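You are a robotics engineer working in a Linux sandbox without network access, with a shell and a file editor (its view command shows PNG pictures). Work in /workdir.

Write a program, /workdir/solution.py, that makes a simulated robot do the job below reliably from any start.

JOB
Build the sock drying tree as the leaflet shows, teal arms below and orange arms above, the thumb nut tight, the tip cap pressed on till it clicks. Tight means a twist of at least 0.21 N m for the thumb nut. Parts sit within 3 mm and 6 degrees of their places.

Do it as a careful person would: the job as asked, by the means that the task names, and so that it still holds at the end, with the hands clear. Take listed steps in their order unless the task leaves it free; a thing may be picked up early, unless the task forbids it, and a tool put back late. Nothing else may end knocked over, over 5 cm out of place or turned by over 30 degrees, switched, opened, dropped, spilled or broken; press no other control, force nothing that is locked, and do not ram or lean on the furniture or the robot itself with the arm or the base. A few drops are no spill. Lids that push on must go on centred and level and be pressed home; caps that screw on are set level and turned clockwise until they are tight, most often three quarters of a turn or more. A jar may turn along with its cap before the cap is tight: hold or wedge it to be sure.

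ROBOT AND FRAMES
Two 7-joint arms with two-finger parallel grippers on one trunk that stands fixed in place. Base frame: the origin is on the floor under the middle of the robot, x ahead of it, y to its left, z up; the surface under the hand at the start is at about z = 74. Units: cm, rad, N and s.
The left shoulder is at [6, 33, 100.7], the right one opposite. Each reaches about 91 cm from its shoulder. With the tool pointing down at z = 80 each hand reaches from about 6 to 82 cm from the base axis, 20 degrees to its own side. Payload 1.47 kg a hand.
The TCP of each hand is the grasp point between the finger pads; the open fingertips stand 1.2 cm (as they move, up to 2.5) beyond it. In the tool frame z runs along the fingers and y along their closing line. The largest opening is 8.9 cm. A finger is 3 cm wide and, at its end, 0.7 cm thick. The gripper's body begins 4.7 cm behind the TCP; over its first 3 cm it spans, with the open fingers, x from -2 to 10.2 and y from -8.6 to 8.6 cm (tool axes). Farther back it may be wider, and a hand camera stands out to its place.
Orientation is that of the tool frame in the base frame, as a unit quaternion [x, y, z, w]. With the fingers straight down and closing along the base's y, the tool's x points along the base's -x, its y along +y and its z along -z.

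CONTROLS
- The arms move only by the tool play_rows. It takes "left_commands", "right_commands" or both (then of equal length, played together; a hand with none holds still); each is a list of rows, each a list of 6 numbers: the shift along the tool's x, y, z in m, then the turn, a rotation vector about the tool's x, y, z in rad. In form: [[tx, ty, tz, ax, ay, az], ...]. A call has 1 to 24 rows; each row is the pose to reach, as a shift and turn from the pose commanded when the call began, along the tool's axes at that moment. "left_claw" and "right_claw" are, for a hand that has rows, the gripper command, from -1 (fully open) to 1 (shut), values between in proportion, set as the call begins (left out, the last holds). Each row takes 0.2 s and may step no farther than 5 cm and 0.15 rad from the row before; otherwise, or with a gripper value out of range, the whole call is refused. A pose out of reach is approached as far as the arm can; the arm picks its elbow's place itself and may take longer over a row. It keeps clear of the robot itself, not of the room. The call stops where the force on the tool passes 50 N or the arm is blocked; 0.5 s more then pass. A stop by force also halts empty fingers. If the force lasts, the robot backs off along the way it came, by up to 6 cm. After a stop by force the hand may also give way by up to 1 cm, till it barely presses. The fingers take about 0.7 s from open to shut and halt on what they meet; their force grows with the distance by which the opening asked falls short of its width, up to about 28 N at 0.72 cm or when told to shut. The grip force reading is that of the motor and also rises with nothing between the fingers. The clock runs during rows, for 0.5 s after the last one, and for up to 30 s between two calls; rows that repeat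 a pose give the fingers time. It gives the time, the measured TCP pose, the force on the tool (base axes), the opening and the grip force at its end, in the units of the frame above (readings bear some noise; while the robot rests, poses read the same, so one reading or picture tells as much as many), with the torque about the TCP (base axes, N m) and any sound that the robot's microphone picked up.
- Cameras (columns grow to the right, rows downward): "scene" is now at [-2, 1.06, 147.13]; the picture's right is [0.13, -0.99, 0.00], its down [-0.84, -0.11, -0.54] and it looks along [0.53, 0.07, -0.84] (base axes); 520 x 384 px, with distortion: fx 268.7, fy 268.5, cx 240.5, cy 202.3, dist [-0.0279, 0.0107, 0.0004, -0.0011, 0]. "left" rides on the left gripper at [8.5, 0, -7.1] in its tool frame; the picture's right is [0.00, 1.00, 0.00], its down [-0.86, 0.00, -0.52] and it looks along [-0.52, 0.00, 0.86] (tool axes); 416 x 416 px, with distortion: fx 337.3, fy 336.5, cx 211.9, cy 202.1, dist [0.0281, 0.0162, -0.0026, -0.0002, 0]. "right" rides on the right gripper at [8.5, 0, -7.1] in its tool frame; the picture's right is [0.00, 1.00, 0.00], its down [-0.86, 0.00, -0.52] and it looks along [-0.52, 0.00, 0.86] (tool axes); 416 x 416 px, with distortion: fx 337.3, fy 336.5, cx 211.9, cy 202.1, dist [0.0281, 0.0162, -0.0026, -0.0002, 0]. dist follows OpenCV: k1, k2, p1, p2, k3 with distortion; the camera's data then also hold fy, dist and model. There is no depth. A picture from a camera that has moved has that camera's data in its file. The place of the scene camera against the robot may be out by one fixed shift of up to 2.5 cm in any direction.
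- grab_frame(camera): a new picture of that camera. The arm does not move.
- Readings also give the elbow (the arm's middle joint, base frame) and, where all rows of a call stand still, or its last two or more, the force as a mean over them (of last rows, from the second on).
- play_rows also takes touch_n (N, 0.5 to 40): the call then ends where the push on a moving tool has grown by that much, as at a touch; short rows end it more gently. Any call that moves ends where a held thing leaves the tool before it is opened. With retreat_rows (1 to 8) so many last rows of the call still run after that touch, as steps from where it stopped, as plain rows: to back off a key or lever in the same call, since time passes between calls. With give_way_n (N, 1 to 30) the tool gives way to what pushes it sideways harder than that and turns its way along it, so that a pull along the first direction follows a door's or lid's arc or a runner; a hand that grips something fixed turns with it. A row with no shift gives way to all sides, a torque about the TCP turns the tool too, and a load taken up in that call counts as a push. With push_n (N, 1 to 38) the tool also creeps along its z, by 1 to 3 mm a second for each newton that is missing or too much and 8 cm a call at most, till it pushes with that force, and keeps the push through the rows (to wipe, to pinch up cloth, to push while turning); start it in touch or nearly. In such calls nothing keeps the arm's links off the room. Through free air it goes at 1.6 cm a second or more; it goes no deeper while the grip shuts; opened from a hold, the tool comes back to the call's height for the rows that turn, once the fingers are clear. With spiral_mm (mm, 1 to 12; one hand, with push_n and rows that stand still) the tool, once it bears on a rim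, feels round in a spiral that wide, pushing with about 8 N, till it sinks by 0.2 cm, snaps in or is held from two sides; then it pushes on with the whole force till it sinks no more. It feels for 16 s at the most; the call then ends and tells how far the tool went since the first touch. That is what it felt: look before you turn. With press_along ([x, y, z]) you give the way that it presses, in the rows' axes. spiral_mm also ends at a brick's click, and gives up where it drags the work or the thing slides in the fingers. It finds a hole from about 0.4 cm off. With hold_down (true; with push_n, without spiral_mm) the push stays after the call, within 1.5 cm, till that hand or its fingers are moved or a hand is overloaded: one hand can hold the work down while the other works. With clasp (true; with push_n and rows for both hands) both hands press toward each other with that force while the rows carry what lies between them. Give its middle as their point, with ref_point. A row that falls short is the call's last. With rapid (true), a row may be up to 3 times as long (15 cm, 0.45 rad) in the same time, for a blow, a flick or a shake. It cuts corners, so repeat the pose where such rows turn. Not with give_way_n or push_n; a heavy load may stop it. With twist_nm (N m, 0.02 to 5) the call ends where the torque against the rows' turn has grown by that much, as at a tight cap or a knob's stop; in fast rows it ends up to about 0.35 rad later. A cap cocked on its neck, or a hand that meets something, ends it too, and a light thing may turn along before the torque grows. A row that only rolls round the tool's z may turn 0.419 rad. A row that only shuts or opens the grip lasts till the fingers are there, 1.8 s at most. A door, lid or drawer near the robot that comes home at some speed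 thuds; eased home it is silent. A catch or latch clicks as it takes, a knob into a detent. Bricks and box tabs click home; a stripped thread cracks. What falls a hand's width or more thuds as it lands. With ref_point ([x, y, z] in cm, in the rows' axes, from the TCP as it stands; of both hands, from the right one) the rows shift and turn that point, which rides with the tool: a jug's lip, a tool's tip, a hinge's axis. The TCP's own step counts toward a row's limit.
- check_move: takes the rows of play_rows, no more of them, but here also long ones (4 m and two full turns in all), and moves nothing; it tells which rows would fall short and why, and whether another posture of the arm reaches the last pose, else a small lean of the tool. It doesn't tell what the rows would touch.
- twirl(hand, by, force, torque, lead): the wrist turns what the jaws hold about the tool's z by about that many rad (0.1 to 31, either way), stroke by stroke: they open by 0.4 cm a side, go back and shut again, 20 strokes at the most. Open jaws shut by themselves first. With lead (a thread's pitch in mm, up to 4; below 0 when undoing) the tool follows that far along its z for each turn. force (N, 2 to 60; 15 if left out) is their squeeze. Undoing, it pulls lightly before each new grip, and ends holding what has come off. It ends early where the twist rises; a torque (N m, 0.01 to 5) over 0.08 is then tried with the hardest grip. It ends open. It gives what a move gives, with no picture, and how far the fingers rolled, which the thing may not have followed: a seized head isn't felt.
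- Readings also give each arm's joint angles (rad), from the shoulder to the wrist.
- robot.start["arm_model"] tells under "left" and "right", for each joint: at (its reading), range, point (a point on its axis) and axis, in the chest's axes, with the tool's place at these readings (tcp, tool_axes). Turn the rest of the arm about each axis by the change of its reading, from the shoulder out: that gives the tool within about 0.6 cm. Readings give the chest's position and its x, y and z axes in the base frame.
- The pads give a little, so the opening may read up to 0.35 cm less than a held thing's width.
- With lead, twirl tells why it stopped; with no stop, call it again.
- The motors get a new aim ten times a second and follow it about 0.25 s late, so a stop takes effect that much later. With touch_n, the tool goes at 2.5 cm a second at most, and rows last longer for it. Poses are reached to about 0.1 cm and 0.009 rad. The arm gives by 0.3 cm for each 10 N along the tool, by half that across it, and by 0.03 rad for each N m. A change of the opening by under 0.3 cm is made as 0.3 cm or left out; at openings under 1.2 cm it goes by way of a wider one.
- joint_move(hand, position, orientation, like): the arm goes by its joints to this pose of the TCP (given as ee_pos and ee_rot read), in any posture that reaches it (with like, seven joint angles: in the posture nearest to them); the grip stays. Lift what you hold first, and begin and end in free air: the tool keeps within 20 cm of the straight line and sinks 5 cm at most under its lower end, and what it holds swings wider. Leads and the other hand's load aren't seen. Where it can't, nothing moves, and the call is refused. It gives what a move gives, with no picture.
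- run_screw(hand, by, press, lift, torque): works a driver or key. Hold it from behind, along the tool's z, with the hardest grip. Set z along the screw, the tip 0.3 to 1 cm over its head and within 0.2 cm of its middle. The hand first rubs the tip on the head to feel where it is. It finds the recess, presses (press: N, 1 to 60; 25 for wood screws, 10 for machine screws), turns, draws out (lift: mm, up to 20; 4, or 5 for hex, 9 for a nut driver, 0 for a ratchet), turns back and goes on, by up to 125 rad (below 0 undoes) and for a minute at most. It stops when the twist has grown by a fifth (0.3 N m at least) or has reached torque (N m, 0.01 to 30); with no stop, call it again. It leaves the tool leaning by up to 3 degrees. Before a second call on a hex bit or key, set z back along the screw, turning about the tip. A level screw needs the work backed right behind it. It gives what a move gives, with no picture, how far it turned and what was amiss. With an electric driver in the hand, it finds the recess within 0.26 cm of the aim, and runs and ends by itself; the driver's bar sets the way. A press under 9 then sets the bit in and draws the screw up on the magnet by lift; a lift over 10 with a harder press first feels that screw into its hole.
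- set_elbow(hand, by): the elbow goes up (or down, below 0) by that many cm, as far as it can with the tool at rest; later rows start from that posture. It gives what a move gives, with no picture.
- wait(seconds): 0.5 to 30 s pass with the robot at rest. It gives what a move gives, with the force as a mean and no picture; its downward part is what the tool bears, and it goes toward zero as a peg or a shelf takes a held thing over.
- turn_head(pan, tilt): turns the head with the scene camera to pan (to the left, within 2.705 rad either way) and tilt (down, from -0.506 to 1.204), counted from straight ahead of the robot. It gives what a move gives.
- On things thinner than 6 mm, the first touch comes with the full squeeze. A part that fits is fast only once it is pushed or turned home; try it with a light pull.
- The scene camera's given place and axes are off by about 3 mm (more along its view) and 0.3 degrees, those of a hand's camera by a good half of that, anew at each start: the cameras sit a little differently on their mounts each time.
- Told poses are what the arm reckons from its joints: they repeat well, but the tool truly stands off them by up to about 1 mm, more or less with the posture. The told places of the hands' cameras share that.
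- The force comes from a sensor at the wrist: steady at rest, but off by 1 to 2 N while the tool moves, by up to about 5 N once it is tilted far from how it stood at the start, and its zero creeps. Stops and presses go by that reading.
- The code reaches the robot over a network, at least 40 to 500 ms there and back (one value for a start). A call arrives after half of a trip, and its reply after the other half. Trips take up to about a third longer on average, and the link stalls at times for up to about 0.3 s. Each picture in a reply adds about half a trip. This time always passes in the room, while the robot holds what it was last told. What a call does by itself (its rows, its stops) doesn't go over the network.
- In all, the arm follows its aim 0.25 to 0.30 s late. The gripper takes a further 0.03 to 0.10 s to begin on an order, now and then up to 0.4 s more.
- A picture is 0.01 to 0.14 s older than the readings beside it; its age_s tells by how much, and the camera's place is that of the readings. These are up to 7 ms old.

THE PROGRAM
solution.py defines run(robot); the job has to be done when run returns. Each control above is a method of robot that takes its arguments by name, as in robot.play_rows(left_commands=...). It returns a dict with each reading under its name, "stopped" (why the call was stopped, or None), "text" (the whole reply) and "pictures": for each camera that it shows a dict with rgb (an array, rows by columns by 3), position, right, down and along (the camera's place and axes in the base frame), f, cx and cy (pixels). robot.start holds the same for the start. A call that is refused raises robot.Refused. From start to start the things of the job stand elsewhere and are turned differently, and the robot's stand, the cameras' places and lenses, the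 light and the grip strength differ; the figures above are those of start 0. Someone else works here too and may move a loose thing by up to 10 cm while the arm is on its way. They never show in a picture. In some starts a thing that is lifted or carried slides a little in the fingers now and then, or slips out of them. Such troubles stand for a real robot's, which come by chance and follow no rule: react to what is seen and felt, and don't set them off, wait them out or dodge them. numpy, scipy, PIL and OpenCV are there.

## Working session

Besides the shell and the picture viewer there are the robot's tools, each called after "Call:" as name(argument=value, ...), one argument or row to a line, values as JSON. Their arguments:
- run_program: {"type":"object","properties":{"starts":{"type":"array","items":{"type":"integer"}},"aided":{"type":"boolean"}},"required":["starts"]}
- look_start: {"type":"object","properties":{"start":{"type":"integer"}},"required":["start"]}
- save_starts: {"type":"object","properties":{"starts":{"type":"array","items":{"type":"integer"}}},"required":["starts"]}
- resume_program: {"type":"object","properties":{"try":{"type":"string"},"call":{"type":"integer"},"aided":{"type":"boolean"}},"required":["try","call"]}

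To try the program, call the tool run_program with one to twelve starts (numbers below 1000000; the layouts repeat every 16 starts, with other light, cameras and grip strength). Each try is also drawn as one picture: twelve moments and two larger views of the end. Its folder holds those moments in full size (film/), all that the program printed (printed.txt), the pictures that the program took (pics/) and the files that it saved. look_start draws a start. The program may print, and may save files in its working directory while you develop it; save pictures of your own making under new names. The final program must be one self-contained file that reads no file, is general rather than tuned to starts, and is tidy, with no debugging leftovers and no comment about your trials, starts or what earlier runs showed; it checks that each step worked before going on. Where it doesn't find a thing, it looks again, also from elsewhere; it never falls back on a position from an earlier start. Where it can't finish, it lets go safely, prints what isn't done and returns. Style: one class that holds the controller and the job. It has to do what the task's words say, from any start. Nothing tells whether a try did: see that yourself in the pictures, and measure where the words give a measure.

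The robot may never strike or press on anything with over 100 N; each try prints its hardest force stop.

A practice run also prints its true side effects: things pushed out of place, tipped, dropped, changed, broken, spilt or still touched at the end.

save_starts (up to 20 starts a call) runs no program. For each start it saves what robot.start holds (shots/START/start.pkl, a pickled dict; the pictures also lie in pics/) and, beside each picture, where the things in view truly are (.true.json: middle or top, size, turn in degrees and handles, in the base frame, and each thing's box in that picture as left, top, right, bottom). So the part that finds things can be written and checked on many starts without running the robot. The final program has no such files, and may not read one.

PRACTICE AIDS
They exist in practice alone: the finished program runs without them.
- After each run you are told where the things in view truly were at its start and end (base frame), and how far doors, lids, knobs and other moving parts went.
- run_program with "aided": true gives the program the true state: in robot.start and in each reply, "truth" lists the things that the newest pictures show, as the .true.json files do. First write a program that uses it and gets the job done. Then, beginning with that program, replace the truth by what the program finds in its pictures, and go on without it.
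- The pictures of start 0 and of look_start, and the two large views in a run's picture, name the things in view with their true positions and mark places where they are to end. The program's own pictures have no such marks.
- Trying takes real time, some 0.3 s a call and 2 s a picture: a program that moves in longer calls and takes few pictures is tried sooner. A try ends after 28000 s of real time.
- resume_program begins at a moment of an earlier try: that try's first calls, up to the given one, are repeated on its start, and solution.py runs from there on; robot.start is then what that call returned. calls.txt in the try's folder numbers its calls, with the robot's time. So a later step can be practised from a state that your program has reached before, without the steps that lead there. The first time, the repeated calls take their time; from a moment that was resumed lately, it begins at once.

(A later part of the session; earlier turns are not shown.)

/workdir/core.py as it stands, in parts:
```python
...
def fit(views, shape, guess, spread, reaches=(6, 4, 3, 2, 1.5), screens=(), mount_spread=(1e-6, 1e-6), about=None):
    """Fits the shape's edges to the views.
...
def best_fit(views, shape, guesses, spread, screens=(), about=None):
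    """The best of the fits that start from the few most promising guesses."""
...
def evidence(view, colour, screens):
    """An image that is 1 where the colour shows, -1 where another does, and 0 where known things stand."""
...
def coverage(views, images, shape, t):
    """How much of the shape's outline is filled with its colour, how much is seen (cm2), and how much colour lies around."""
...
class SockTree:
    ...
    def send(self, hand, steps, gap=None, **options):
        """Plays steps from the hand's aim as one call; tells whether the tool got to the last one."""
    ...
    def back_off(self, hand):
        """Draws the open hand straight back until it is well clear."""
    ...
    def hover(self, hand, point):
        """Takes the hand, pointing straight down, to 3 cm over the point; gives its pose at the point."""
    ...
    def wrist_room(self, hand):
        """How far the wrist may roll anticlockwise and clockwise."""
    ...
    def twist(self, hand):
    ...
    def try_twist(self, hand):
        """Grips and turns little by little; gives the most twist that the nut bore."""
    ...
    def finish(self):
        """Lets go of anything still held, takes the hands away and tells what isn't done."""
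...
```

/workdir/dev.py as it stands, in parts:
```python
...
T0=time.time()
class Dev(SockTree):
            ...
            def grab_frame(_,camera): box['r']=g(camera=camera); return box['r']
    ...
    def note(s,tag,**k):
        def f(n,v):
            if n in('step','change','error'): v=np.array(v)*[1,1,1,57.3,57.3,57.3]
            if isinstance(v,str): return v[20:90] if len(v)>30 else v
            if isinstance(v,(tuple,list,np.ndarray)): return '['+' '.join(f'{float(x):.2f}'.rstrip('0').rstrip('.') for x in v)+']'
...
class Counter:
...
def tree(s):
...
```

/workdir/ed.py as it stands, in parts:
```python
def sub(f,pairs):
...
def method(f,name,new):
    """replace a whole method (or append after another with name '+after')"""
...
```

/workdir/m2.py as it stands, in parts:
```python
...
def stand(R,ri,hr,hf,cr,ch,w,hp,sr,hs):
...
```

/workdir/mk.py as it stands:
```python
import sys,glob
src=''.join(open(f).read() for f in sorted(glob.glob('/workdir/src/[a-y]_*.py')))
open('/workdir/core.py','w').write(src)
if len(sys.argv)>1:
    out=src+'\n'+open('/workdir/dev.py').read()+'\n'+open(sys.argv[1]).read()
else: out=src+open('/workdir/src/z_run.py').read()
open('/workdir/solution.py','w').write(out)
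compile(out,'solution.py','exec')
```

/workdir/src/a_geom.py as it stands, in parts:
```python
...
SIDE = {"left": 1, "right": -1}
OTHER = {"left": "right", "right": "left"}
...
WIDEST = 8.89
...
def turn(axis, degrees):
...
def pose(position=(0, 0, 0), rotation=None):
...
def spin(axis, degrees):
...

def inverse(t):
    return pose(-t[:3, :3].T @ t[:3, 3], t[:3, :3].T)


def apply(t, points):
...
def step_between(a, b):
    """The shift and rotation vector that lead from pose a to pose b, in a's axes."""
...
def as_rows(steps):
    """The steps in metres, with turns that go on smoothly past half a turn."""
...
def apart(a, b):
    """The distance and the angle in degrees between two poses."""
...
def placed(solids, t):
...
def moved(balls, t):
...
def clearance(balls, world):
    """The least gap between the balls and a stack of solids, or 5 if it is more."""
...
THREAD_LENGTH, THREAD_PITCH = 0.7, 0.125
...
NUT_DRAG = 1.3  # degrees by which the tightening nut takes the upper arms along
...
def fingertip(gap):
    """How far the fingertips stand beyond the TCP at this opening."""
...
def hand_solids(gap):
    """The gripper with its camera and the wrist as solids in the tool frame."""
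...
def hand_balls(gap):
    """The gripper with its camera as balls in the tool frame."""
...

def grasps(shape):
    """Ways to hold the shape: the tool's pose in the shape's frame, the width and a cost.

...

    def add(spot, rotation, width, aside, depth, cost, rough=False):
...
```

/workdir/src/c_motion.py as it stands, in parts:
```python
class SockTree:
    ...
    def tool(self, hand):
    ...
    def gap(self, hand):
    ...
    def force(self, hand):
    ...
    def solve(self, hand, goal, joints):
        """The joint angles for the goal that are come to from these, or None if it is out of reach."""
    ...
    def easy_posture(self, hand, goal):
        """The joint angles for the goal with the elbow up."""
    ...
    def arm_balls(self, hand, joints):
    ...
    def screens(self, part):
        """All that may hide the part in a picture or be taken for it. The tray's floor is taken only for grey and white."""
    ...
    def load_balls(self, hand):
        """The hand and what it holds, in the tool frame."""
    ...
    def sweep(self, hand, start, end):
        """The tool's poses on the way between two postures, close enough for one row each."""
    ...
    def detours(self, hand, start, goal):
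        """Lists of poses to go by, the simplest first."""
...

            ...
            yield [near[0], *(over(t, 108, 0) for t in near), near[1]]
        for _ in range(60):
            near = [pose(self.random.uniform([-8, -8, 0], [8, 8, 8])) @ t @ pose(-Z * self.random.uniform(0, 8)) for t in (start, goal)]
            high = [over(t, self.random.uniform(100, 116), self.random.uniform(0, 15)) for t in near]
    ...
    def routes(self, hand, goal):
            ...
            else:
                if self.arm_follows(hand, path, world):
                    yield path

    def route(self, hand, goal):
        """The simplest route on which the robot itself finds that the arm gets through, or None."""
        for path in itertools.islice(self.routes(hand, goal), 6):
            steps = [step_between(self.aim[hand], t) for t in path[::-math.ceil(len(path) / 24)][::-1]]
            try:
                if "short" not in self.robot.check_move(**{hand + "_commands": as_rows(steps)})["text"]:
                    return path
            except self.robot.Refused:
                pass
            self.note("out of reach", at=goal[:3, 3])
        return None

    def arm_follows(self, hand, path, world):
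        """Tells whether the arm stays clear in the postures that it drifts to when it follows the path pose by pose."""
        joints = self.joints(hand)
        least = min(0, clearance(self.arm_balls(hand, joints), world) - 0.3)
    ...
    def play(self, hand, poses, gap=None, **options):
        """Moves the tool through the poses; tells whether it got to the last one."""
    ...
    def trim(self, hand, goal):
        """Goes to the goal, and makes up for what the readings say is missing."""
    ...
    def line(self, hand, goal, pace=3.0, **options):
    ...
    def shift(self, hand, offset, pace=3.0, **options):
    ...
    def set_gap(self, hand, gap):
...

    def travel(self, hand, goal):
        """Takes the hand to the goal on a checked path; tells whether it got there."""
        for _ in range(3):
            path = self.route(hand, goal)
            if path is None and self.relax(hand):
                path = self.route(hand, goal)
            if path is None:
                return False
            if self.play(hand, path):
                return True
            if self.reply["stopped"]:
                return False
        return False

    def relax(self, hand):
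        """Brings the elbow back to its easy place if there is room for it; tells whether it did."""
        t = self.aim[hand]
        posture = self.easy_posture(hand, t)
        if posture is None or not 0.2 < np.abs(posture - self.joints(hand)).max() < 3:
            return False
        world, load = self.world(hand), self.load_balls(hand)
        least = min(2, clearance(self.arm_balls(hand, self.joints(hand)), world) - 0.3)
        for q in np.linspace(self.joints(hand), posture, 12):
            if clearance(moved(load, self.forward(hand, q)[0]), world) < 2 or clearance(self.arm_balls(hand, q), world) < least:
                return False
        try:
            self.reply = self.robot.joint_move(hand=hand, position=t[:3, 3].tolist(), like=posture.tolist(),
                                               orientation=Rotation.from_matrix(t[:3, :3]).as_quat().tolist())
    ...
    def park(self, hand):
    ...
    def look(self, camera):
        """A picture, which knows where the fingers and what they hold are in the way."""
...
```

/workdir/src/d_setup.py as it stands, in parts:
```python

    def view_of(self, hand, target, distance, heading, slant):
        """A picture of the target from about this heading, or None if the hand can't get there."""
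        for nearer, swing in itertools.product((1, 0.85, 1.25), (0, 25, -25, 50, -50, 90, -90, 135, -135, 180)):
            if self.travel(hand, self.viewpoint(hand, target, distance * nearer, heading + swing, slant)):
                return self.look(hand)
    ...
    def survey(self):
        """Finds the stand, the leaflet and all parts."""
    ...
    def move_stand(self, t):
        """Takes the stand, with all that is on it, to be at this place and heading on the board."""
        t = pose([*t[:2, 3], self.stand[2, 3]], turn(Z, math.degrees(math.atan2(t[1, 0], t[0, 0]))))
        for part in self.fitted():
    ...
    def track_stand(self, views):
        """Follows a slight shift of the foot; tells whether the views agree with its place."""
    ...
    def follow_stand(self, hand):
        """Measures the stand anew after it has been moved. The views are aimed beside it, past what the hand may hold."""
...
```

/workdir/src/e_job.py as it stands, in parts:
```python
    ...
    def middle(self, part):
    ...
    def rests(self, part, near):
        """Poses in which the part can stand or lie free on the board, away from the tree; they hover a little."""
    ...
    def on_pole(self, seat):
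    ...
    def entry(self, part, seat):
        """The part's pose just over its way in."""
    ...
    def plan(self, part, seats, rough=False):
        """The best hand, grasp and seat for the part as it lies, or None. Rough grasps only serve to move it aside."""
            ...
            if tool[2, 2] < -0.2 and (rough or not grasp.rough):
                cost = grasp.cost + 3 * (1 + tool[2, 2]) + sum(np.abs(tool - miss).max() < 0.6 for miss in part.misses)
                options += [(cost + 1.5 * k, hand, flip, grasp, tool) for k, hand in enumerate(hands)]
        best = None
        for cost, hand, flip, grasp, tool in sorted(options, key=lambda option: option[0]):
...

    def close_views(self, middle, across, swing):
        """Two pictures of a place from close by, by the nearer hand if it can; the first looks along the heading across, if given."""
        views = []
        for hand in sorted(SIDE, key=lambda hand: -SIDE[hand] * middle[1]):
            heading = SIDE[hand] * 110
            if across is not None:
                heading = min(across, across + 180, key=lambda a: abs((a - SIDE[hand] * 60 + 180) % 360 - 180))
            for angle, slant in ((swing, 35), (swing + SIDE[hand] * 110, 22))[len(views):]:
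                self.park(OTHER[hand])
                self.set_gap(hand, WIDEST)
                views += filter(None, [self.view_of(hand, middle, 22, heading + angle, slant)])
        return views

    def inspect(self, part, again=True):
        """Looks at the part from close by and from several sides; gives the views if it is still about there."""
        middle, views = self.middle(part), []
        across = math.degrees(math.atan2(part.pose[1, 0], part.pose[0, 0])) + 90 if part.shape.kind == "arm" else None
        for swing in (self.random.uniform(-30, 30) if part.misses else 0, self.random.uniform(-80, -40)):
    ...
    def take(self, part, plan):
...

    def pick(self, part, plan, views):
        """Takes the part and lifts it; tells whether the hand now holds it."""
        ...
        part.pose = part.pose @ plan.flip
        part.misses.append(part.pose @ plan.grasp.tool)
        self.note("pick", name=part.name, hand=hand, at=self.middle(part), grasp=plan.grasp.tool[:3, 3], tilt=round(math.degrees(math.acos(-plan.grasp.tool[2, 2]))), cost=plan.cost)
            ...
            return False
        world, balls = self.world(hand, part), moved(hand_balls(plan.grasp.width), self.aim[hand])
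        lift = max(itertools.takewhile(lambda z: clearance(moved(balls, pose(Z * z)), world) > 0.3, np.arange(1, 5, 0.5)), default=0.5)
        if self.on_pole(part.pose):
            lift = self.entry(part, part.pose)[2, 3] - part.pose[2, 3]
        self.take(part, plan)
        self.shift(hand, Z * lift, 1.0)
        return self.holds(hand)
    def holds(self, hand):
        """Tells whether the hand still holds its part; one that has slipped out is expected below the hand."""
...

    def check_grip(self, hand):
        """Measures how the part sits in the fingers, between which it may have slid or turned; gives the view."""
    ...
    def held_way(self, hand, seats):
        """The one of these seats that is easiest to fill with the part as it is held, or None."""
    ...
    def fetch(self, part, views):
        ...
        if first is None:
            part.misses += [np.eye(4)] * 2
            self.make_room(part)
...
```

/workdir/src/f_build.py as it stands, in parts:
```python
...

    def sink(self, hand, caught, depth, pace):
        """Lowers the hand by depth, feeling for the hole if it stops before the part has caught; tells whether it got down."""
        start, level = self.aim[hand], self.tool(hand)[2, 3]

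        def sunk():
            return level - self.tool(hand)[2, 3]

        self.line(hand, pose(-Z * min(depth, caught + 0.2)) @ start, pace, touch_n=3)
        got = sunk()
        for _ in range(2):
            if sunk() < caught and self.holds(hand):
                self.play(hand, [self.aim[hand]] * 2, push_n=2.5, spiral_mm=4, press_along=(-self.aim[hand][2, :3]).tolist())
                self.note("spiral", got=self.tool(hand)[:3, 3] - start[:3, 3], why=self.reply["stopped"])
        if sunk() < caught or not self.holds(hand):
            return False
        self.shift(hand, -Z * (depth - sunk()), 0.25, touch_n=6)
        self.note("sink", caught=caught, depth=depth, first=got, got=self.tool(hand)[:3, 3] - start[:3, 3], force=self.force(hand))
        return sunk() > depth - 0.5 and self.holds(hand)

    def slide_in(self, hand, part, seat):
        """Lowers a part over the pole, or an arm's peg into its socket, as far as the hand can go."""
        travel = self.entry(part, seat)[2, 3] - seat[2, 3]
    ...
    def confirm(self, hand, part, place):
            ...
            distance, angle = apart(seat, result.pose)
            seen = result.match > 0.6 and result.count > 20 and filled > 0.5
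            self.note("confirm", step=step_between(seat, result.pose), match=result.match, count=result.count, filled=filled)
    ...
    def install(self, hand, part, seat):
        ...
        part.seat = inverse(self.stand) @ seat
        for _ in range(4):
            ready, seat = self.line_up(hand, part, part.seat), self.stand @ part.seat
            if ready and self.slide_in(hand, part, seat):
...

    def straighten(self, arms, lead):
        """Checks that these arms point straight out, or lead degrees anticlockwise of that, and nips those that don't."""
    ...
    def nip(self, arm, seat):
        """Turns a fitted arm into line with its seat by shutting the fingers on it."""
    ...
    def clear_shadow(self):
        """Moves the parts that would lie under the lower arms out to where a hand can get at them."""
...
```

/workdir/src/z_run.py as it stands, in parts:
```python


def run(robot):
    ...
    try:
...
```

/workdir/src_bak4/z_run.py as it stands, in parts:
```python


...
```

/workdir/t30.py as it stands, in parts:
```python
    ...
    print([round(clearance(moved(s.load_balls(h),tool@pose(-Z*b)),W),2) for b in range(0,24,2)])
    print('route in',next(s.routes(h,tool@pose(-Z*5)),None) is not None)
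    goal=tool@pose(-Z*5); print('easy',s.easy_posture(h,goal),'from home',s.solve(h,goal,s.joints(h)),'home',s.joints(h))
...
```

```bash
cd /workdir && python3 - <<'EOF'
from ed import *
method('src/c_motion.py','routes','''
    def routes(self, hand, start, posture, goal):
        """Lists of poses that lead the hand and its load through free air from the start, with the arm in this posture, to the goal."""
        world, load = self.world(hand), self.load_balls(hand)
        ends = [(t[:3, 3], clearance(moved(load, t), world)) for t in (start, goal)]
        if ends[1][1] < 0.2 or self.solve(hand, goal, posture) is None and self.easy_posture(hand, goal) is None:
            return

        def free(t):
            margin = min(1.5, *(gap - 0.3 + 0.15 * np.linalg.norm(t[:3, 3] - end) for end, gap in ends))
            return clearance(moved(load, t), world) > margin

        for stops in self.detours(hand, start, goal):
            joints, path = posture, []
            for stop in [*stops, goal]:
                target = self.solve(hand, stop, joints)
                if target is None:
                    break
                poses = self.sweep(hand, joints, target)
                if not all(map(free, poses)):
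                    break
                joints, path = target, path + poses + [stop]
            else:
                if self.arm_follows(hand, posture, path, world):
                    yield path
''')
method('src/c_motion.py','route','''
    def route(self, hand, goal):
        """The simplest route on which the robot itself finds that the arm gets through, or None."""
        for path in itertools.islice(self.routes(hand, self.aim[hand], self.joints(hand), goal), 6):
            steps = [step_between(self.aim[hand], t) for t in path[::-math.ceil(len(path) / 24)][::-1]]
            try:
                verdict = self.robot.check_move(**{hand + "_commands": as_rows(steps)})["text"]
            except self.robot.Refused:
                self.note("check refused", at=goal[:3, 3])
                continue
            if "short" not in verdict:
                return path
            self.note("out of reach", at=goal[:3, 3], rows=len(steps), text=verdict)
        return None
''')
method('src/c_motion.py','arm_follows','''
    def arm_follows(self, hand, joints, path, world):
        """Tells whether the arm stays clear in the postures that it drifts to when it follows the path pose by pose."""
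        least = min(0, clearance(self.arm_balls(hand, joints), world) - 0.3)
        for t in path:
            joints = self.solve(hand, t, joints)
            if joints is None or clearance(self.arm_balls(hand, joints), world) < least:
                return False
        return True
''')
method('src/c_motion.py','travel','''
    def travel(self, hand, goal):
        """Takes the hand to the goal on a checked path; tells whether it got there."""
        for _ in range(3):
            path = self.route(hand, goal)
            if path is None and self.relax(hand):
                path = self.route(hand, goal)
            if path is None and self.come_near(hand, goal):
                path = self.route(hand, goal)
            if path is None:
                return False
            if self.play(hand, path):
                return True
            if self.reply["stopped"]:
                return False
        return False

    def come_near(self, hand, goal):
        """Goes to a place high over the goal from which the arm in its easy posture gets there; tells whether it did."""
        for roll in (50, -50):
            stage = pose(Z * max(0, 112 - goal[2, 3])) @ goal @ spin(Z, roll)
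            posture = self.easy_posture(hand, stage)
            if posture is not None and any(self.routes(hand, stage, posture, goal)) and (path := self.route(hand, stage)):
                self.note("come near", at=goal[:3, 3])
                return self.play(hand, path) and (self.relax(hand) or True)
        return False
''')
sub('src/c_motion.py',[('''                return self.play(hand, path) and (self.relax(hand) or True)
''','''                if not self.play(hand, path):
                    return False
                self.relax(hand)
                return True
'''),
('''    def view_of(self, hand, target, distance, heading, slant):
        """A picture of the target from about this heading, or None if the hand can't get there."""
        for nearer, swing in itertools.product((1, 0.85, 1.25), (0, 25, -25, 50, -50, 90, -90, 135, -135, 180)):
''','''    def view_of(self, hand, target, distance, heading, slant, strict=False):
        """A picture of the target from about this heading or its opposite or, unless strict, from any other; or None."""
        swings = [0, 25, -25, 180, 155, -155, 50, -50, 130, -130] + ([] if strict else [90, -90])
        for swing, nearer in itertools.product(swings, (1, 0.85, 1.25)):
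''')])
method('src/e_job.py','close_views','''
    def close_views(self, middle, across, swing):
        """Two pictures of a place from close by, by the nearer hand if it can; the first looks along the heading across, if given."""
        views = []
        for angle, slant in ((0, 35), (110, 22)):
            for hand in sorted(SIDE, key=lambda hand: -SIDE[hand] * middle[1]):
                heading = SIDE[hand] * 110 if across is None else handy(hand, across)
                self.park(OTHER[hand])
                self.set_gap(hand, WIDEST)
                view = self.view_of(hand, middle, 22, heading + swing + SIDE[hand] * angle, slant, across is not None and not angle)
                if view is not None:
                    views.append(view)
                    break
        return views
''')
sub('src/e_job.py',[('''across = math.degrees(math.atan2(part.pose[1, 0], part.pose[0, 0])) + 90 if''','''across = heading_of(part.pose) + 90 if'''),
('''                cost = grasp.cost + 3 * (1 + tool[2, 2]) + sum(np.abs(tool - miss).max() < 0.6 for miss in part.misses)
                options += [(cost + 1.5 * k, hand, flip, grasp, tool) for k, hand in enumerate(hands)]
''','''                cost = grasp.cost + 3 * (1 + tool[2, 2])
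                options += [(cost + 1.5 * k + staleness(part, hand, tool), hand, flip, grasp, tool) for k, hand in enumerate(hands)]
'''),
('part.misses.append(part.pose @ plan.grasp.tool)','part.misses.append((hand, part.pose @ plan.grasp.tool))'),
('part.misses += [np.eye(4)] * 2','part.misses += [(None, None)] * 2'),
])
method('src/e_job.py','check_grip','''
    def check_grip(self, hand, from_side=False):
        """Measures how the part sits in the fingers, between which it may have slid or turned; gives the hand's own view."""
        part, view = self.held[hand], self.look(hand)
        view.load, pinch, guess = [], inverse(part.grasp.tool) @ part.grasp.pinch, view.tool @ part.grip
        views, spread, about = [view], [0.1, 0.05, 0.15, 0.3, 2, 2 if part.shape.kind == "hub" else 0.2], view.tool @ pinch
        if part.grasp.rough:
            spread = [0.04, 0.04, 0.04, 3, 3, 3]
        if from_side:
            other = OTHER[hand]
            self.set_gap(other, WIDEST)
            side = self.view_of(other, about[:3, 3], 28, handy(other, heading_of(guess) + 90), 50, strict=True)
            self.park(other)
            if side is not None:
                side.load = placed(hand_solids(self.gap(hand)), view.tool)
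                views.append(side)
        result = fit(views, part.shape, guess, spread, (8, 6, 4, 3, 2, 1.5), about=about)
        if result.match < 0.65:
            slides = itertools.product((0, -0.35, 0.35, -0.7, 0.7), (0, -0.3, 0.3, 0.6, 0.9, 1.2), (0, -4, 4, -9, 9, -15, 15))
            guesses = [view.tool @ pose([x, 0, z]) @ pinch @ spin(Y, a) @ inverse(pinch) @ part.grip for x, z, a in slides]
            slid = best_fit(views, part.shape, guesses, spread, about=about)
            result = slid if slid.match > result.match + 0.15 else result
        part.grip, view.load = inverse(view.tool) @ result.pose, placed(part.shape.solids, result.pose)
        self.note("grip", match=result.match, count=result.count, change=step_between(inverse(part.grasp.tool), part.grip))
        return view
''')
sub('src/a_geom.py',[('''def inverse(t):''','''def heading_of(t):
    return math.degrees(math.atan2(t[1, 0], t[0, 0]))


def inverse(t):'''),
('''def grasps(shape):''','''def handy(hand, heading):
    """The heading or its opposite, whichever the hand looks from more easily."""
    return heading if math.cos(math.radians(heading - SIDE[hand] * 60)) > 0 else heading + 180


def staleness(part, hand, tool):
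    """A cost that grows with each earlier try at the part by this hand, the more so the more alike it was."""
    return sum(0.3 + 0.6 * (apart(tool, tried)[1] < 25) + 0.5 * (apart(tool, tried)[0] < 0.6) for used, tried in part.misses if used == hand)


def grasps(shape):''')])
sub('src/d_setup.py',[('turn(Z, math.degrees(math.atan2(t[1, 0], t[0, 0])))','turn(Z, heading_of(t))')])
method('src/f_build.py','line_up','''
    def line_up(self, hand, part, doubtful):
        """Holds the part over its way in, by what the cameras show; tells whether it does."""
        for measured in (False, True):
            over = pose(Z * 2) @ self.entry(part, self.stand @ part.seat)
            if not self.travel(hand, over @ inverse(part.grip)) or not self.holds(hand):
                return False
            if self.track_stand([self.check_grip(hand)]) or measured:
                break
            self.follow_stand(hand)
        slid, tipped = apart(inverse(part.grasp.tool), part.grip)
        if part.shape.kind == "arm" and (doubtful or slid > 0.5 or tipped > 4):
            self.check_grip(hand, from_side=True)
        seat = self.stand @ part.seat
        return self.holds(hand) and self.held_way(hand, [seat]) is not None and self.trim(hand, self.entry(part, seat) @ inverse(part.grip))
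''')
method('src/f_build.py','sink','''
    def sink(self, hand, caught, depth, pace):
        """Lowers the hand by depth, feeling for the hole if it stops about where the part should catch; tells whether it got down."""
        start, level, enough = self.aim[hand], self.tool(hand)[2, 3], max(caught, depth - 0.5)

        def sunk():
            return level - self.tool(hand)[2, 3]

        self.line(hand, pose(-Z * min(depth, caught + 0.2)) @ start, pace, touch_n=3)
        self.note("touch", caught=caught, depth=depth, first=sunk())
        for attempt in range(3):
            if attempt:
                self.play(hand, [self.aim[hand]] * 2, push_n=2.5, spiral_mm=4, press_along=(-self.aim[hand][2, :3]).tolist())
                self.note("spiral", got=self.tool(hand)[:3, 3] - start[:3, 3], why=self.reply["stopped"])
            if self.holds(hand) and sunk() > caught:
                self.shift(hand, -Z * (depth - sunk()), 0.25, touch_n=6)
                self.note("sink", got=self.tool(hand)[:3, 3] - start[:3, 3], force=self.force(hand))
            if not self.holds(hand) or sunk() > min(enough, caught + 0.6):
                break
        return self.holds(hand) and sunk() > enough
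''')
sub('src/f_build.py',[('''        for _ in range(4):
            ready, seat = self.line_up(hand, part, part.seat), self.stand @ part.seat''','''        for attempt in range(4):
            ready, seat = self.line_up(hand, part, attempt > 0), self.stand @ part.seat'''),
('''seen = result.match > 0.6 and result.count > 20 and filled > 0.5''','''seen = result.match > 0.6 and result.count > 20 and filled > (0.5 if len(views) > 1 else 0.7)''')])
method('src/f_build.py','straighten','''
    def measure_arms(self, arms):
        """Measures these fitted arms from above. One that isn't there any more counts as lost."""
        hand = min(SIDE, key=lambda hand: np.linalg.norm(self.aim[hand][:3, 3] - self.stand[:3, 3]))
        self.set_gap(hand, WIDEST)
        views = [self.view_of(hand, arms[0].pose[:3, 3], 34, SIDE[hand] * heading, 18) for heading in (20, 110)]
        views = [view for view in views if view is not None]
        if not views or not self.track_stand(views):
            self.follow_stand(hand)
        for arm in arms if views else []:
            guesses = [arm.pose @ spin(Z, a) for a in (0, -3, 3, -6, 6, -9, 9)]
            result = best_fit(views, arm.shape, guesses, [0.1, 0.1, 0.1, 1, 3, 3], self.screens(arm))
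            filled, seen, _ = coverage(views, [evidence(view, arm.shape.colour, []) for view in views], arm.shape, result.pose)
            self.note("arm", match=result.match, filled=filled, step=step_between(self.stand @ arm.seat, result.pose))
            if result.match > 0.5:
                arm.pose = result.pose
            elif seen > 2 and filled < 0.5:
                arm.fitted, arm.pose = False, None

    def straighten(self, arms, lead):
        """Nips these arms until they point straight out, or lead degrees anticlockwise of that; tells whether all are still there."""
        for tries_left in range(5, -1, -1):
            self.measure_arms(arms)
            if not all(arm.fitted for arm in arms):
                return False
            seats = [self.stand @ spin(Z, lead) @ arm.seat for arm in arms]
            errors = [apply(inverse(seat), self.middle(arm))[1] for arm, seat in zip(arms, seats)]
            self.note("sides", errors=errors)
            if not tries_left or abs(np.mean(errors)) < 0.09 and np.abs(errors).max() < 0.18:
                return True
            worst = np.abs(errors).argmax()
            self.nip(arms[worst], seats[worst])
''')
method('src/f_build.py','build','''
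    def add_arms(self, name, lead):
        """Fills the four sockets of a hub with arms of this name."""
        arms = [part for part in self.parts if part.name == name]
        for _ in range(4):
            while not all(arm.fitted for arm in arms):
                self.add(name)
            if self.straighten(arms, lead):
                return
        raise RuntimeError(f"the {name}s do not stay in their hub")

    def build(self):
        self.survey()
        self.add("long spacer")
        self.add("teal hub")
        self.clear_shadow()
        self.add_arms("teal arm", 0)
        self.add("lock disc")
        self.add("short spacer")
        self.add("orange hub")
        self.add_arms("orange arm", NUT_DRAG)
        self.add("lock disc")
        self.add("thumb nut")
        self.clicks = 0
        self.add("tip cap")
''')
sub('dev.py',[("if isinstance(v,str): return v[20:90] if len(v)>30 else v","if n=='text': return v[v.find('short:'):][:260]\n            if isinstance(v,str): return v[20:90] if len(v)>30 else v")])
EOF
python3 mk.py e4.py && sed -i 's/s.routes(h,tool@pose(-Z\*5))/s.routes(h,s.aim[h],s.joints(h),tool@pose(-Z*5))/' t30.py && cat >> t30.py <<'EOF'
    for roll in (50,-50):
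        stage=pose(Z*max(0,112-goal[2,3]))@goal@spin(Z,roll); q=s.easy_posture(h,stage); t=time.time()
        print(roll,q,q is not None and any(s.routes(h,stage,q,goal)),any(s.routes(h,s.aim[h],s.joints(h),stage)),time.time()-t)
    put(s,h,pose(Z*4.5)@tool,1.0); s.take(part,pl)
    print('held clearance',[round(clearance(moved(s.load_balls(h),pose(Z*b)@tool),s.world(h)),2) for b in range(0,24,2)])
    rest=s.held_way(h,s.rests(part,s.aim[h][:3,3])); print(rest)
    t=time.time(); print('out',any(s.routes(h,s.aim[h],s.joints(h),pose(Z*4)@rest@inverse(part.grip))),time.time()-t)
EOF
python3 t30.py | tail -9
```

```text
None [ 0.81 -0.34 -0.01  2.   -0.    1.48 -2.69]
50 [ 0.8  -0.33  0.    1.94  0.    1.54 -1.82] True True 0.052860260009765625
-50 [ 0.8  -0.33  0.    1.94  0.    1.54  2.72] True True 1.0169968605041504
held clearance [np.float64(0.21), np.float64(1.07), np.float64(1.07), np.float64(-0.34), np.float64(-0.63), np.float64(-0.51), np.float64(0.37), np.float64(1.86), np.float64(1.86), np.float64(2.0), np.float64(2.17), np.float64(2.53)]
[[-1.   -0.    0.   41.78]
 [ 0.   -1.    0.   18.29]
 [ 0.    0.    1.   78.28]
 [ 0.    0.    0.    1.  ]]
out False 0.3647909164428711Traceback (most recent call last):
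  File "<stdin>", line 80, in <module>
  File "/workdir/ed.py", line 4, in sub
    assert s.count(a)==1,(f,a,s.count(a))
           ^^^^^^^^^^^^^
AssertionError: ('src/c_motion.py', '    def view_of(self, hand, target, distance, heading, slant):\n        """A picture of the target from about this heading, or None if the hand can\'t get there."""\n        for nearer, swing in itertools.product((1, 0.85, 1.25), (0, 25, -25, 50, -50, 90, -90, 135, -135, 180)):\n', 0)
```

```bash
cd /workdir && python3 - <<'EOF'
from ed import *
sub('src/c_motion.py',[('''                return self.play(hand, path) and (self.relax(hand) or True)
''','''                if not self.play(hand, path):
                    return False
                self.relax(hand)
                return True
'''),
('''        for _ in range(60):
''','''        for distance, heading in itertools.product((4, 9, 14), range(0, 360, 30)):
            near = pose(turn(Z, heading) @ X * distance) @ start
            yield [near, over(near, 108, 0), over(goal, 108, 0)]
        for _ in range(60):
'''),
('''        def free(t):
            margin = min(1.5, *(''','''        def free(t, spare):
            margin = min(spare, *('''),
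('''        for stops in self.detours(hand, start, goal):
''','''        for spare, stops in itertools.product((1.5, 0.6), self.detours(hand, start, goal)):
'''),
('if not all(map(free, poses)):','if not all(free(t, spare) for t in poses):')])
sub('src/d_setup.py',[
('''    def view_of(self, hand, target, distance, heading, slant):
        """A picture of the target from about this heading, or None if the hand can't get there."""
        for nearer, swing in itertools.product((1, 0.85, 1.25), (0, 25, -25, 50, -50, 90, -90, 135, -135, 180)):
''','''    def view_of(self, hand, target, distance, heading, slant, strict=False):
        """A picture of the target from about this heading or its opposite or, unless strict, from any other; or None."""
        swings = [0, 25, -25, 180, 155, -155, 50, -50, 130, -130] + ([] if strict else [90, -90])
        for swing, nearer in itertools.product(swings, (1, 0.85, 1.25)):
''')])
method('src/e_job.py','close_views','''
    def close_views(self, middle, across, swing):
        """Two pictures of a place from close by, by the nearer hand if it can; the first looks along the heading across, if given."""
        views = []
        for angle, slant in ((0, 35), (110, 22)):
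            for hand in sorted(SIDE, key=lambda hand: -SIDE[hand] * middle[1]):
                heading = SIDE[hand] * 110 if across is None else handy(hand, across)
                self.park(OTHER[hand])
                self.set_gap(hand, WIDEST)
                view = self.view_of(hand, middle, 22, heading + swing + SIDE[hand] * angle, slant, across is not None and not angle)
                if view is not None:
                    views.append(view)
                    break
        return views
''')
sub('src/e_job.py',[('''across = math.degrees(math.atan2(part.pose[1, 0], part.pose[0, 0])) + 90 if''','''across = heading_of(part.pose) + 90 if'''),
('''                cost = grasp.cost + 3 * (1 + tool[2, 2]) + sum(np.abs(tool - miss).max() < 0.6 for miss in part.misses)
                options += [(cost + 1.5 * k, hand, flip, grasp, tool) for k, hand in enumerate(hands)]
''','''                cost = grasp.cost + 3 * (1 + tool[2, 2])
                options += [(cost + 1.5 * k + staleness(part, hand, tool), hand, flip, grasp, tool) for k, hand in enumerate(hands)]
'''),
('part.misses.append(part.pose @ plan.grasp.tool)','part.misses.append((hand, part.pose @ plan.grasp.tool))'),
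('part.misses += [np.eye(4)] * 2','part.misses += [(None, None)] * 2'),
('''        world, balls = self.world(hand, part), moved(hand_balls(plan.grasp.width), self.aim[hand])
        lift = max(itertools.takewhile(lambda z: clearance(moved(balls, pose(Z * z)), world) > 0.3, np.arange(1, 5, 0.5)), default=0.5)
        if self.on_pole(part.pose):
            lift = self.entry(part, part.pose)[2, 3] - part.pose[2, 3]
        self.take(part, plan)
''','''        lift = self.headroom(hand, part)
        self.take(part, plan)
'''),
('''    def pick(self, part, plan, views):''','''    def headroom(self, hand, part):
        """How far to lift the part that the hand has shut on: off the pole, or as long as nothing is in the way."""
        if self.on_pole(part.pose):
            return self.entry(part, part.pose)[2, 3] - part.pose[2, 3]
        world, fingers, body = self.world(hand, part), moved(hand_balls(self.gap(hand)), self.aim[hand]), moved(part.shape.balls, part.pose)
        lift, room = 0.5, -math.inf
        while lift < 4.5:
            higher = pose(Z * (lift + 0.5))
            before, room = room, clearance(moved(body, higher), world)
            if clearance(moved(fingers, higher), world) < 0.3 or room < min(1.0, before - 0.1):
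                break
            lift += 0.5
        return lift

    def pick(self, part, plan, views):'''),
])
method('src/e_job.py','check_grip','''
    def check_grip(self, hand, from_side=False):
        """Measures how the part sits in the fingers, between which it may have slid or turned; gives the hand's own view."""
        part, view = self.held[hand], self.look(hand)
        view.load, pinch, guess = [], inverse(part.grasp.tool) @ part.grasp.pinch, view.tool @ part.grip
        views, spread, about = [view], [0.1, 0.05, 0.15, 0.3, 2, 2 if part.shape.kind == "hub" else 0.2], view.tool @ pinch
        if part.grasp.rough:
            spread = [0.04, 0.04, 0.04, 3, 3, 3]
        if from_side:
            other = OTHER[hand]
            self.set_gap(other, WIDEST)
            side = self.view_of(other, about[:3, 3], 28, handy(other, heading_of(guess) + 90), 50, strict=True)
            self.park(other)
            if side is not None:
                side.load = placed(hand_solids(self.gap(hand)), view.tool)
                views.append(side)
        result = fit(views, part.shape, guess, spread, (8, 6, 4, 3, 2, 1.5), about=about)
        if result.match < 0.65:
            slides = itertools.product((0, -0.35, 0.35, -0.7, 0.7), (0, -0.3, 0.3, 0.6, 0.9, 1.2), (0, -4, 4, -9, 9, -15, 15))
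            guesses = [view.tool @ pose([x, 0, z]) @ pinch @ spin(Y, a) @ inverse(pinch) @ part.grip for x, z, a in slides]
            slid = best_fit(views, part.shape, guesses, spread, about=about)
            result = slid if slid.match > result.match + 0.15 else result
        part.grip, view.load = inverse(view.tool) @ result.pose, placed(part.shape.solids, result.pose)
        self.note("grip", views=len(views), match=result.match, count=result.count, change=step_between(inverse(part.grasp.tool), part.grip))
        return view
''')
sub('src/a_geom.py',[('''def inverse(t):''','''def heading_of(t):
    return math.degrees(math.atan2(t[1, 0], t[0, 0]))


def inverse(t):'''),
('''def grasps(shape):''','''def handy(hand, heading):
    """The heading or its opposite, whichever the hand looks from more easily."""
    return heading if math.cos(math.radians(heading - SIDE[hand] * 60)) > 0 else heading + 180


def staleness(part, hand, tool):
    """A cost that grows with each earlier try at the part by this hand, the more so the more alike it was."""
    differences = [apart(tool, tried) for used, tried in part.misses if used == hand]
    return sum(0.3 + 0.5 * (distance < 0.6) + 0.6 * (angle < 25) for distance, angle in differences)


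def grasps(shape):''')])
sub('src/d_setup.py',[('turn(Z, math.degrees(math.atan2(t[1, 0], t[0, 0])))','turn(Z, heading_of(t))')])
method('src/f_build.py','line_up','''
    def line_up(self, hand, part, doubtful):
        """Holds the part over its way in, by what the cameras show; tells whether it does."""
        for measured in (False, True):
            over = pose(Z * 2) @ self.entry(part, self.stand @ part.seat)
            if not self.travel(hand, over @ inverse(part.grip)) or not self.holds(hand):
                return False
            if self.track_stand([self.check_grip(hand)]) or measured:
                break
            self.follow_stand(hand)
        slid, tipped = apart(inverse(part.grasp.tool) @ part.grasp.pinch, part.grip @ part.grasp.pinch)
        if part.shape.kind == "arm" and (doubtful or slid > 0.5 or tipped > 4):
            self.check_grip(hand, from_side=True)
        seat = self.stand @ part.seat
        return self.holds(hand) and self.held_way(hand, [seat]) is not None and self.trim(hand, self.entry(part, seat) @ inverse(part.grip))
''')
method('src/f_build.py','sink','''
    def sink(self, hand, caught, depth, pace):
        """Lowers the hand by depth, feeling for the hole if it stops about where the part should catch; tells whether it got down."""
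        start, level, enough = self.aim[hand], self.tool(hand)[2, 3], max(caught, depth - 0.5)

        def sunk():
            return level - self.tool(hand)[2, 3]

        self.line(hand, pose(-Z * min(depth, caught + 0.2)) @ start, pace, touch_n=3)
        self.note("touch", caught=caught, depth=depth, first=sunk())
        for attempt in range(3):
            if attempt:
                self.play(hand, [self.aim[hand]] * 2, push_n=2.5, spiral_mm=4, press_along=(-self.aim[hand][2, :3]).tolist())
                self.note("spiral", got=self.tool(hand)[:3, 3] - start[:3, 3], why=self.reply["stopped"])
            if self.holds(hand) and sunk() > caught:
                self.shift(hand, -Z * (depth - sunk()), 0.25, touch_n=6)
                self.note("sink", got=self.tool(hand)[:3, 3] - start[:3, 3], force=self.force(hand))
            if not self.holds(hand) or sunk() > min(enough, caught + 0.6):
                break
        return self.holds(hand) and sunk() > enough
''')
sub('src/f_build.py',[('''        for _ in range(4):
            ready, seat = self.line_up(hand, part, part.seat), self.stand @ part.seat''','''        for attempt in range(4):
            ready, seat = self.line_up(hand, part, attempt > 0), self.stand @ part.seat'''),
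('''seen = result.match > 0.6 and result.count > 20 and filled > 0.5''','''seen = result.match > 0.6 and result.count > 20 and filled > (0.5 if len(views) > 1 else 0.7)''')])
method('src/f_build.py','straighten','''
    def measure_arms(self, arms):
        """Measures these fitted arms from above. One that isn't there any more counts as lost."""
        hand = min(SIDE, key=lambda hand: np.linalg.norm(self.aim[hand][:3, 3] - self.stand[:3, 3]))
        self.set_gap(hand, WIDEST)
        views = [self.view_of(hand, arms[0].pose[:3, 3], 34, SIDE[hand] * heading, 18) for heading in (20, 110)]
        views = [view for view in views if view is not None]
        if not views or not self.track_stand(views):
            self.follow_stand(hand)
        for arm in arms if views else []:
            guesses = [arm.pose @ spin(Z, a) for a in (0, -3, 3, -6, 6, -9, 9)]
            result = best_fit(views, arm.shape, guesses, [0.1, 0.1, 0.1, 1, 3, 3], self.screens(arm))
            filled, seen, _ = coverage(views, [evidence(view, arm.shape.colour, []) for view in views], arm.shape, result.pose)
            self.note("arm", match=result.match, filled=filled, step=step_between(self.stand @ arm.seat, result.pose))
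            if result.match > 0.5:
                arm.pose = result.pose
            elif seen > 2 and filled < 0.5:
                arm.fitted, arm.pose = False, None

    def straighten(self, arms, lead):
        """Nips these arms until they point straight out, or lead degrees anticlockwise of that; tells whether all are still there."""
        for tries_left in range(5, -1, -1):
            self.measure_arms(arms)
            if not all(arm.fitted for arm in arms):
                return False
            seats = [self.stand @ spin(Z, lead) @ arm.seat for arm in arms]
            errors = [apply(inverse(seat), self.middle(arm))[1] for arm, seat in zip(arms, seats)]
            self.note("sides", errors=errors)
            if not tries_left or abs(np.mean(errors)) < 0.09 and np.abs(errors).max() < 0.18:
                return True
            worst = np.abs(errors).argmax()
            self.nip(arms[worst], seats[worst])
''')
method('src/f_build.py','build','''
    def add_arms(self, name, lead):
        """Fills the four sockets of a hub with arms of this name."""
        arms = [part for part in self.parts if part.name == name]
        for _ in range(4):
            while not all(arm.fitted for arm in arms):
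                self.add(name)
            if self.straighten(arms, lead):
                return
        raise RuntimeError(f"the {name}s do not stay in their hub")

    def build(self):
        self.survey()
        self.add("long spacer")
        self.add("teal hub")
        self.clear_shadow()
        self.add_arms("teal arm", 0)
        self.add("lock disc")
        self.add("short spacer")
        self.add("orange hub")
        self.add_arms("orange arm", NUT_DRAG)
        self.add("lock disc")
        self.add("thumb nut")
        self.clicks = 0
        self.add("tip cap")
''')
sub('dev.py',[("if isinstance(v,str): return v[20:90] if len(v)>30 else v","if n=='text': return v[v.find('short:'):][:260]\n            if isinstance(v,str): return v[20:90] if len(v)>30 else v")])
EOF
python3 mk.py e4.py && sed -i 's/put(s,h,pose(Z\*4.5)@tool,1.0); s.take/put(s,h,tool,1.0); L=s.headroom(h,part); print("lift",L); put(s,h,pose(Z*L)@tool,1.0); s.take/' t30.py && python3 t30.py | tail -9
```

```text
50 [ 0.8  -0.33  0.    1.94  0.    1.54 -1.82] True True 0.06351280212402344
-50 [ 0.8  -0.33  0.    1.94  0.    1.54  2.72] True True 1.018059492111206
lift 4.5
held clearance [np.float64(0.21), np.float64(1.07), np.float64(1.07), np.float64(-0.34), np.float64(-0.63), np.float64(-0.51), np.float64(0.37), np.float64(1.86), np.float64(1.86), np.float64(2.0), np.float64(2.17), np.float64(2.53)]
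[[-1.   -0.    0.   41.78]
 [ 0.   -1.    0.   18.29]
 [ 0.    0.    1.   78.28]
 [ 0.    0.    0.    1.  ]]
out True 0.27859044075012207
```

```bash
cd /workdir && cat > e7.py <<'EOF'
import traceback,sys,io
class Dev2(Dev):
    def st(s,tag,hand):
        T=s.robot.grab_frame(camera='scene').get('truth') or []; S=s.stand[:3,3]; cur={}
        for t in T:
            c=np.array(t['centre'])-S*[1,1,0]; n=t['name']
            if abs(c[0])<10 and abs(c[1])<10 and c[2]>80:
                if 'orange clip' in n: cur['o'+str(int(round(np.degrees(np.arctan2(c[1],c[0]))/45))%8)]=f"{(t['yaw']+22.5)%45-22.5:.0f}/{t['tilt']}"
                elif 'hub' in n: cur[n[0]+'H']=f"{(t['yaw']+45)%90-45:.0f}/{min(t['tilt'],180-t['tilt'])}"
                elif 'foot' in n or 'long' in n: cur[n[:4]]=f"{t['yaw']:.0f}"
                elif 'nut' in n or 'disc' in n and c[2]>95: cur[n[:2]]=f"{t['yaw']:.0f}/{t['tilt']}@{c[2]:.1f}"
        print('ST',tag,f'tw={s.twist(hand):.2f}',s.force(hand),' '.join(f'{k}:{v}' for k,v in sorted(cur.items())))
    def strokes(s,hand,seat,limit):
        width=3.0
        for k in range(14):
            s.roll(hand, s.wrist_room(hand)[0]); s.set_gap(hand, 0); q=s.joints(hand)[6]
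            left = max(0, s.aim[hand][2, 3] - (seat[2, 3] + fingertip(width) - 0.35))
            s.roll(hand, s.wrist_room(hand)[1], min(THREAD_PITCH, left), twist_nm=limit)
            snug = s.reply["stopped"] and left < 0.3
            s.st(f'stroke {abs(s.joints(hand)[6]-q):.2f} left {left:.2f}',hand)
            s.set_gap(hand, width + 1.2)
            if snug: break
    def slow(s,hand,step,goal):
        s.roll(hand, s.wrist_room(hand)[0]+1); zero=s.twist(hand); s.set_gap(hand,0); s.st('gripped',hand)
        for k in range(40):
            s.roll(hand,step); s.st(f'slow {step*(k+1):.2f}',hand)
            if s.twist(hand)-zero>goal: break
        s.set_gap(hand,4.2); s.st('open',hand)
    def loosen(s,hand):
        for k in range(2):
            s.roll(hand, s.wrist_room(hand)[1]-1)
            if k==0:
                s.reply=s.robot.twirl(hand=hand,by=-1.0,force=40,torque=0.6,lead=-1.25); s.aim[hand]=s.tool(hand)
            s.set_gap(hand,0); s.roll(hand,max(-3.5,s.wrist_room(hand)[0]),THREAD_PITCH); s.set_gap(hand,4.2)
        s.st('loose',hand)
    def redo(s,hand,seat,up,lead):
        s.back_off(hand); z=seat[2,3]
        s.straighten([p for p in s.parts if p.name=='orange arm'],lead); s.park(OTHER[hand]); s.st('straight',hand)
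        s.set_gap(hand,4.2); s.trim(hand, s.hover(hand, np.array([*s.stand[:2,3],z]) + Z * (up + fingertip(3.0) - 0.35)))
    def screw_down(s,hand,seat):
        width=3.0; s.set_gap(hand, width + 1.2); s.st('placed',hand)
        s.trim(hand, s.hover(hand, seat[:3, 3] + Z * (THREAD_LENGTH + fingertip(width) - 0.35)))
        print('A slow'); s.strokes(hand,seat,0.1); s.slow(hand,0.1,0.26)
        print('B twirl'); s.loosen(hand); s.redo(hand,seat,0.15,1.3); s.strokes(hand,seat,0.1)
        s.roll(hand, s.wrist_room(hand)[0] + 1.5)
        s.reply = s.robot.twirl(hand=hand, by=0.9, force=20, torque=0.26, lead=1.25); s.aim[hand]=s.tool(hand); print(s.reply['text'][-330:]); s.st('twirled',hand)
        s.try_twist(hand); s.set_gap(hand,4.2); s.st('tried',hand)
        print('C snug nip fast'); s.loosen(hand); s.redo(hand,seat,0.15,1.3); s.strokes(hand,seat,0.1)
        s.redo(hand,seat,0,0.5)
        s.roll(hand, s.wrist_room(hand)[0]+1); s.set_gap(hand,0); q=s.joints(hand)[6]
        s.send(hand,[[0,0,0,0,0,0.08*k] for k in range(1,22)],twist_nm=0.25); s.st(f'own {abs(s.joints(hand)[6]-q):.2f} {bool(s.reply["stopped"])}',hand)
        s.set_gap(hand,4.2); s.st('open',hand); s.twist_borne=s.try_twist(hand); s.set_gap(hand,4.2); s.st('tried',hand)
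        s.back_off(hand)
def run(robot):
    log=open('log.txt','w',buffering=1); out=sys.stdout; sys.stdout=log
    s=Dev2(Counter(robot)); err=''
    try: s.build()
    except Exception: err=traceback.format_exc(); print(err)
    try:
        s.follow_stand('left' if s.aim['left'][1,3]<40 else 'right'); tree(s)
    except Exception: print(traceback.format_exc())
    sys.stdout=out; s.finish(); print(err[-300:],f'real {time.time()-T0:.0f} cpu {time.process_time():.0f} twist {s.twist_borne:.2f}')
EOF
python3 mk.py e7.py
```

```text
(no output)
```

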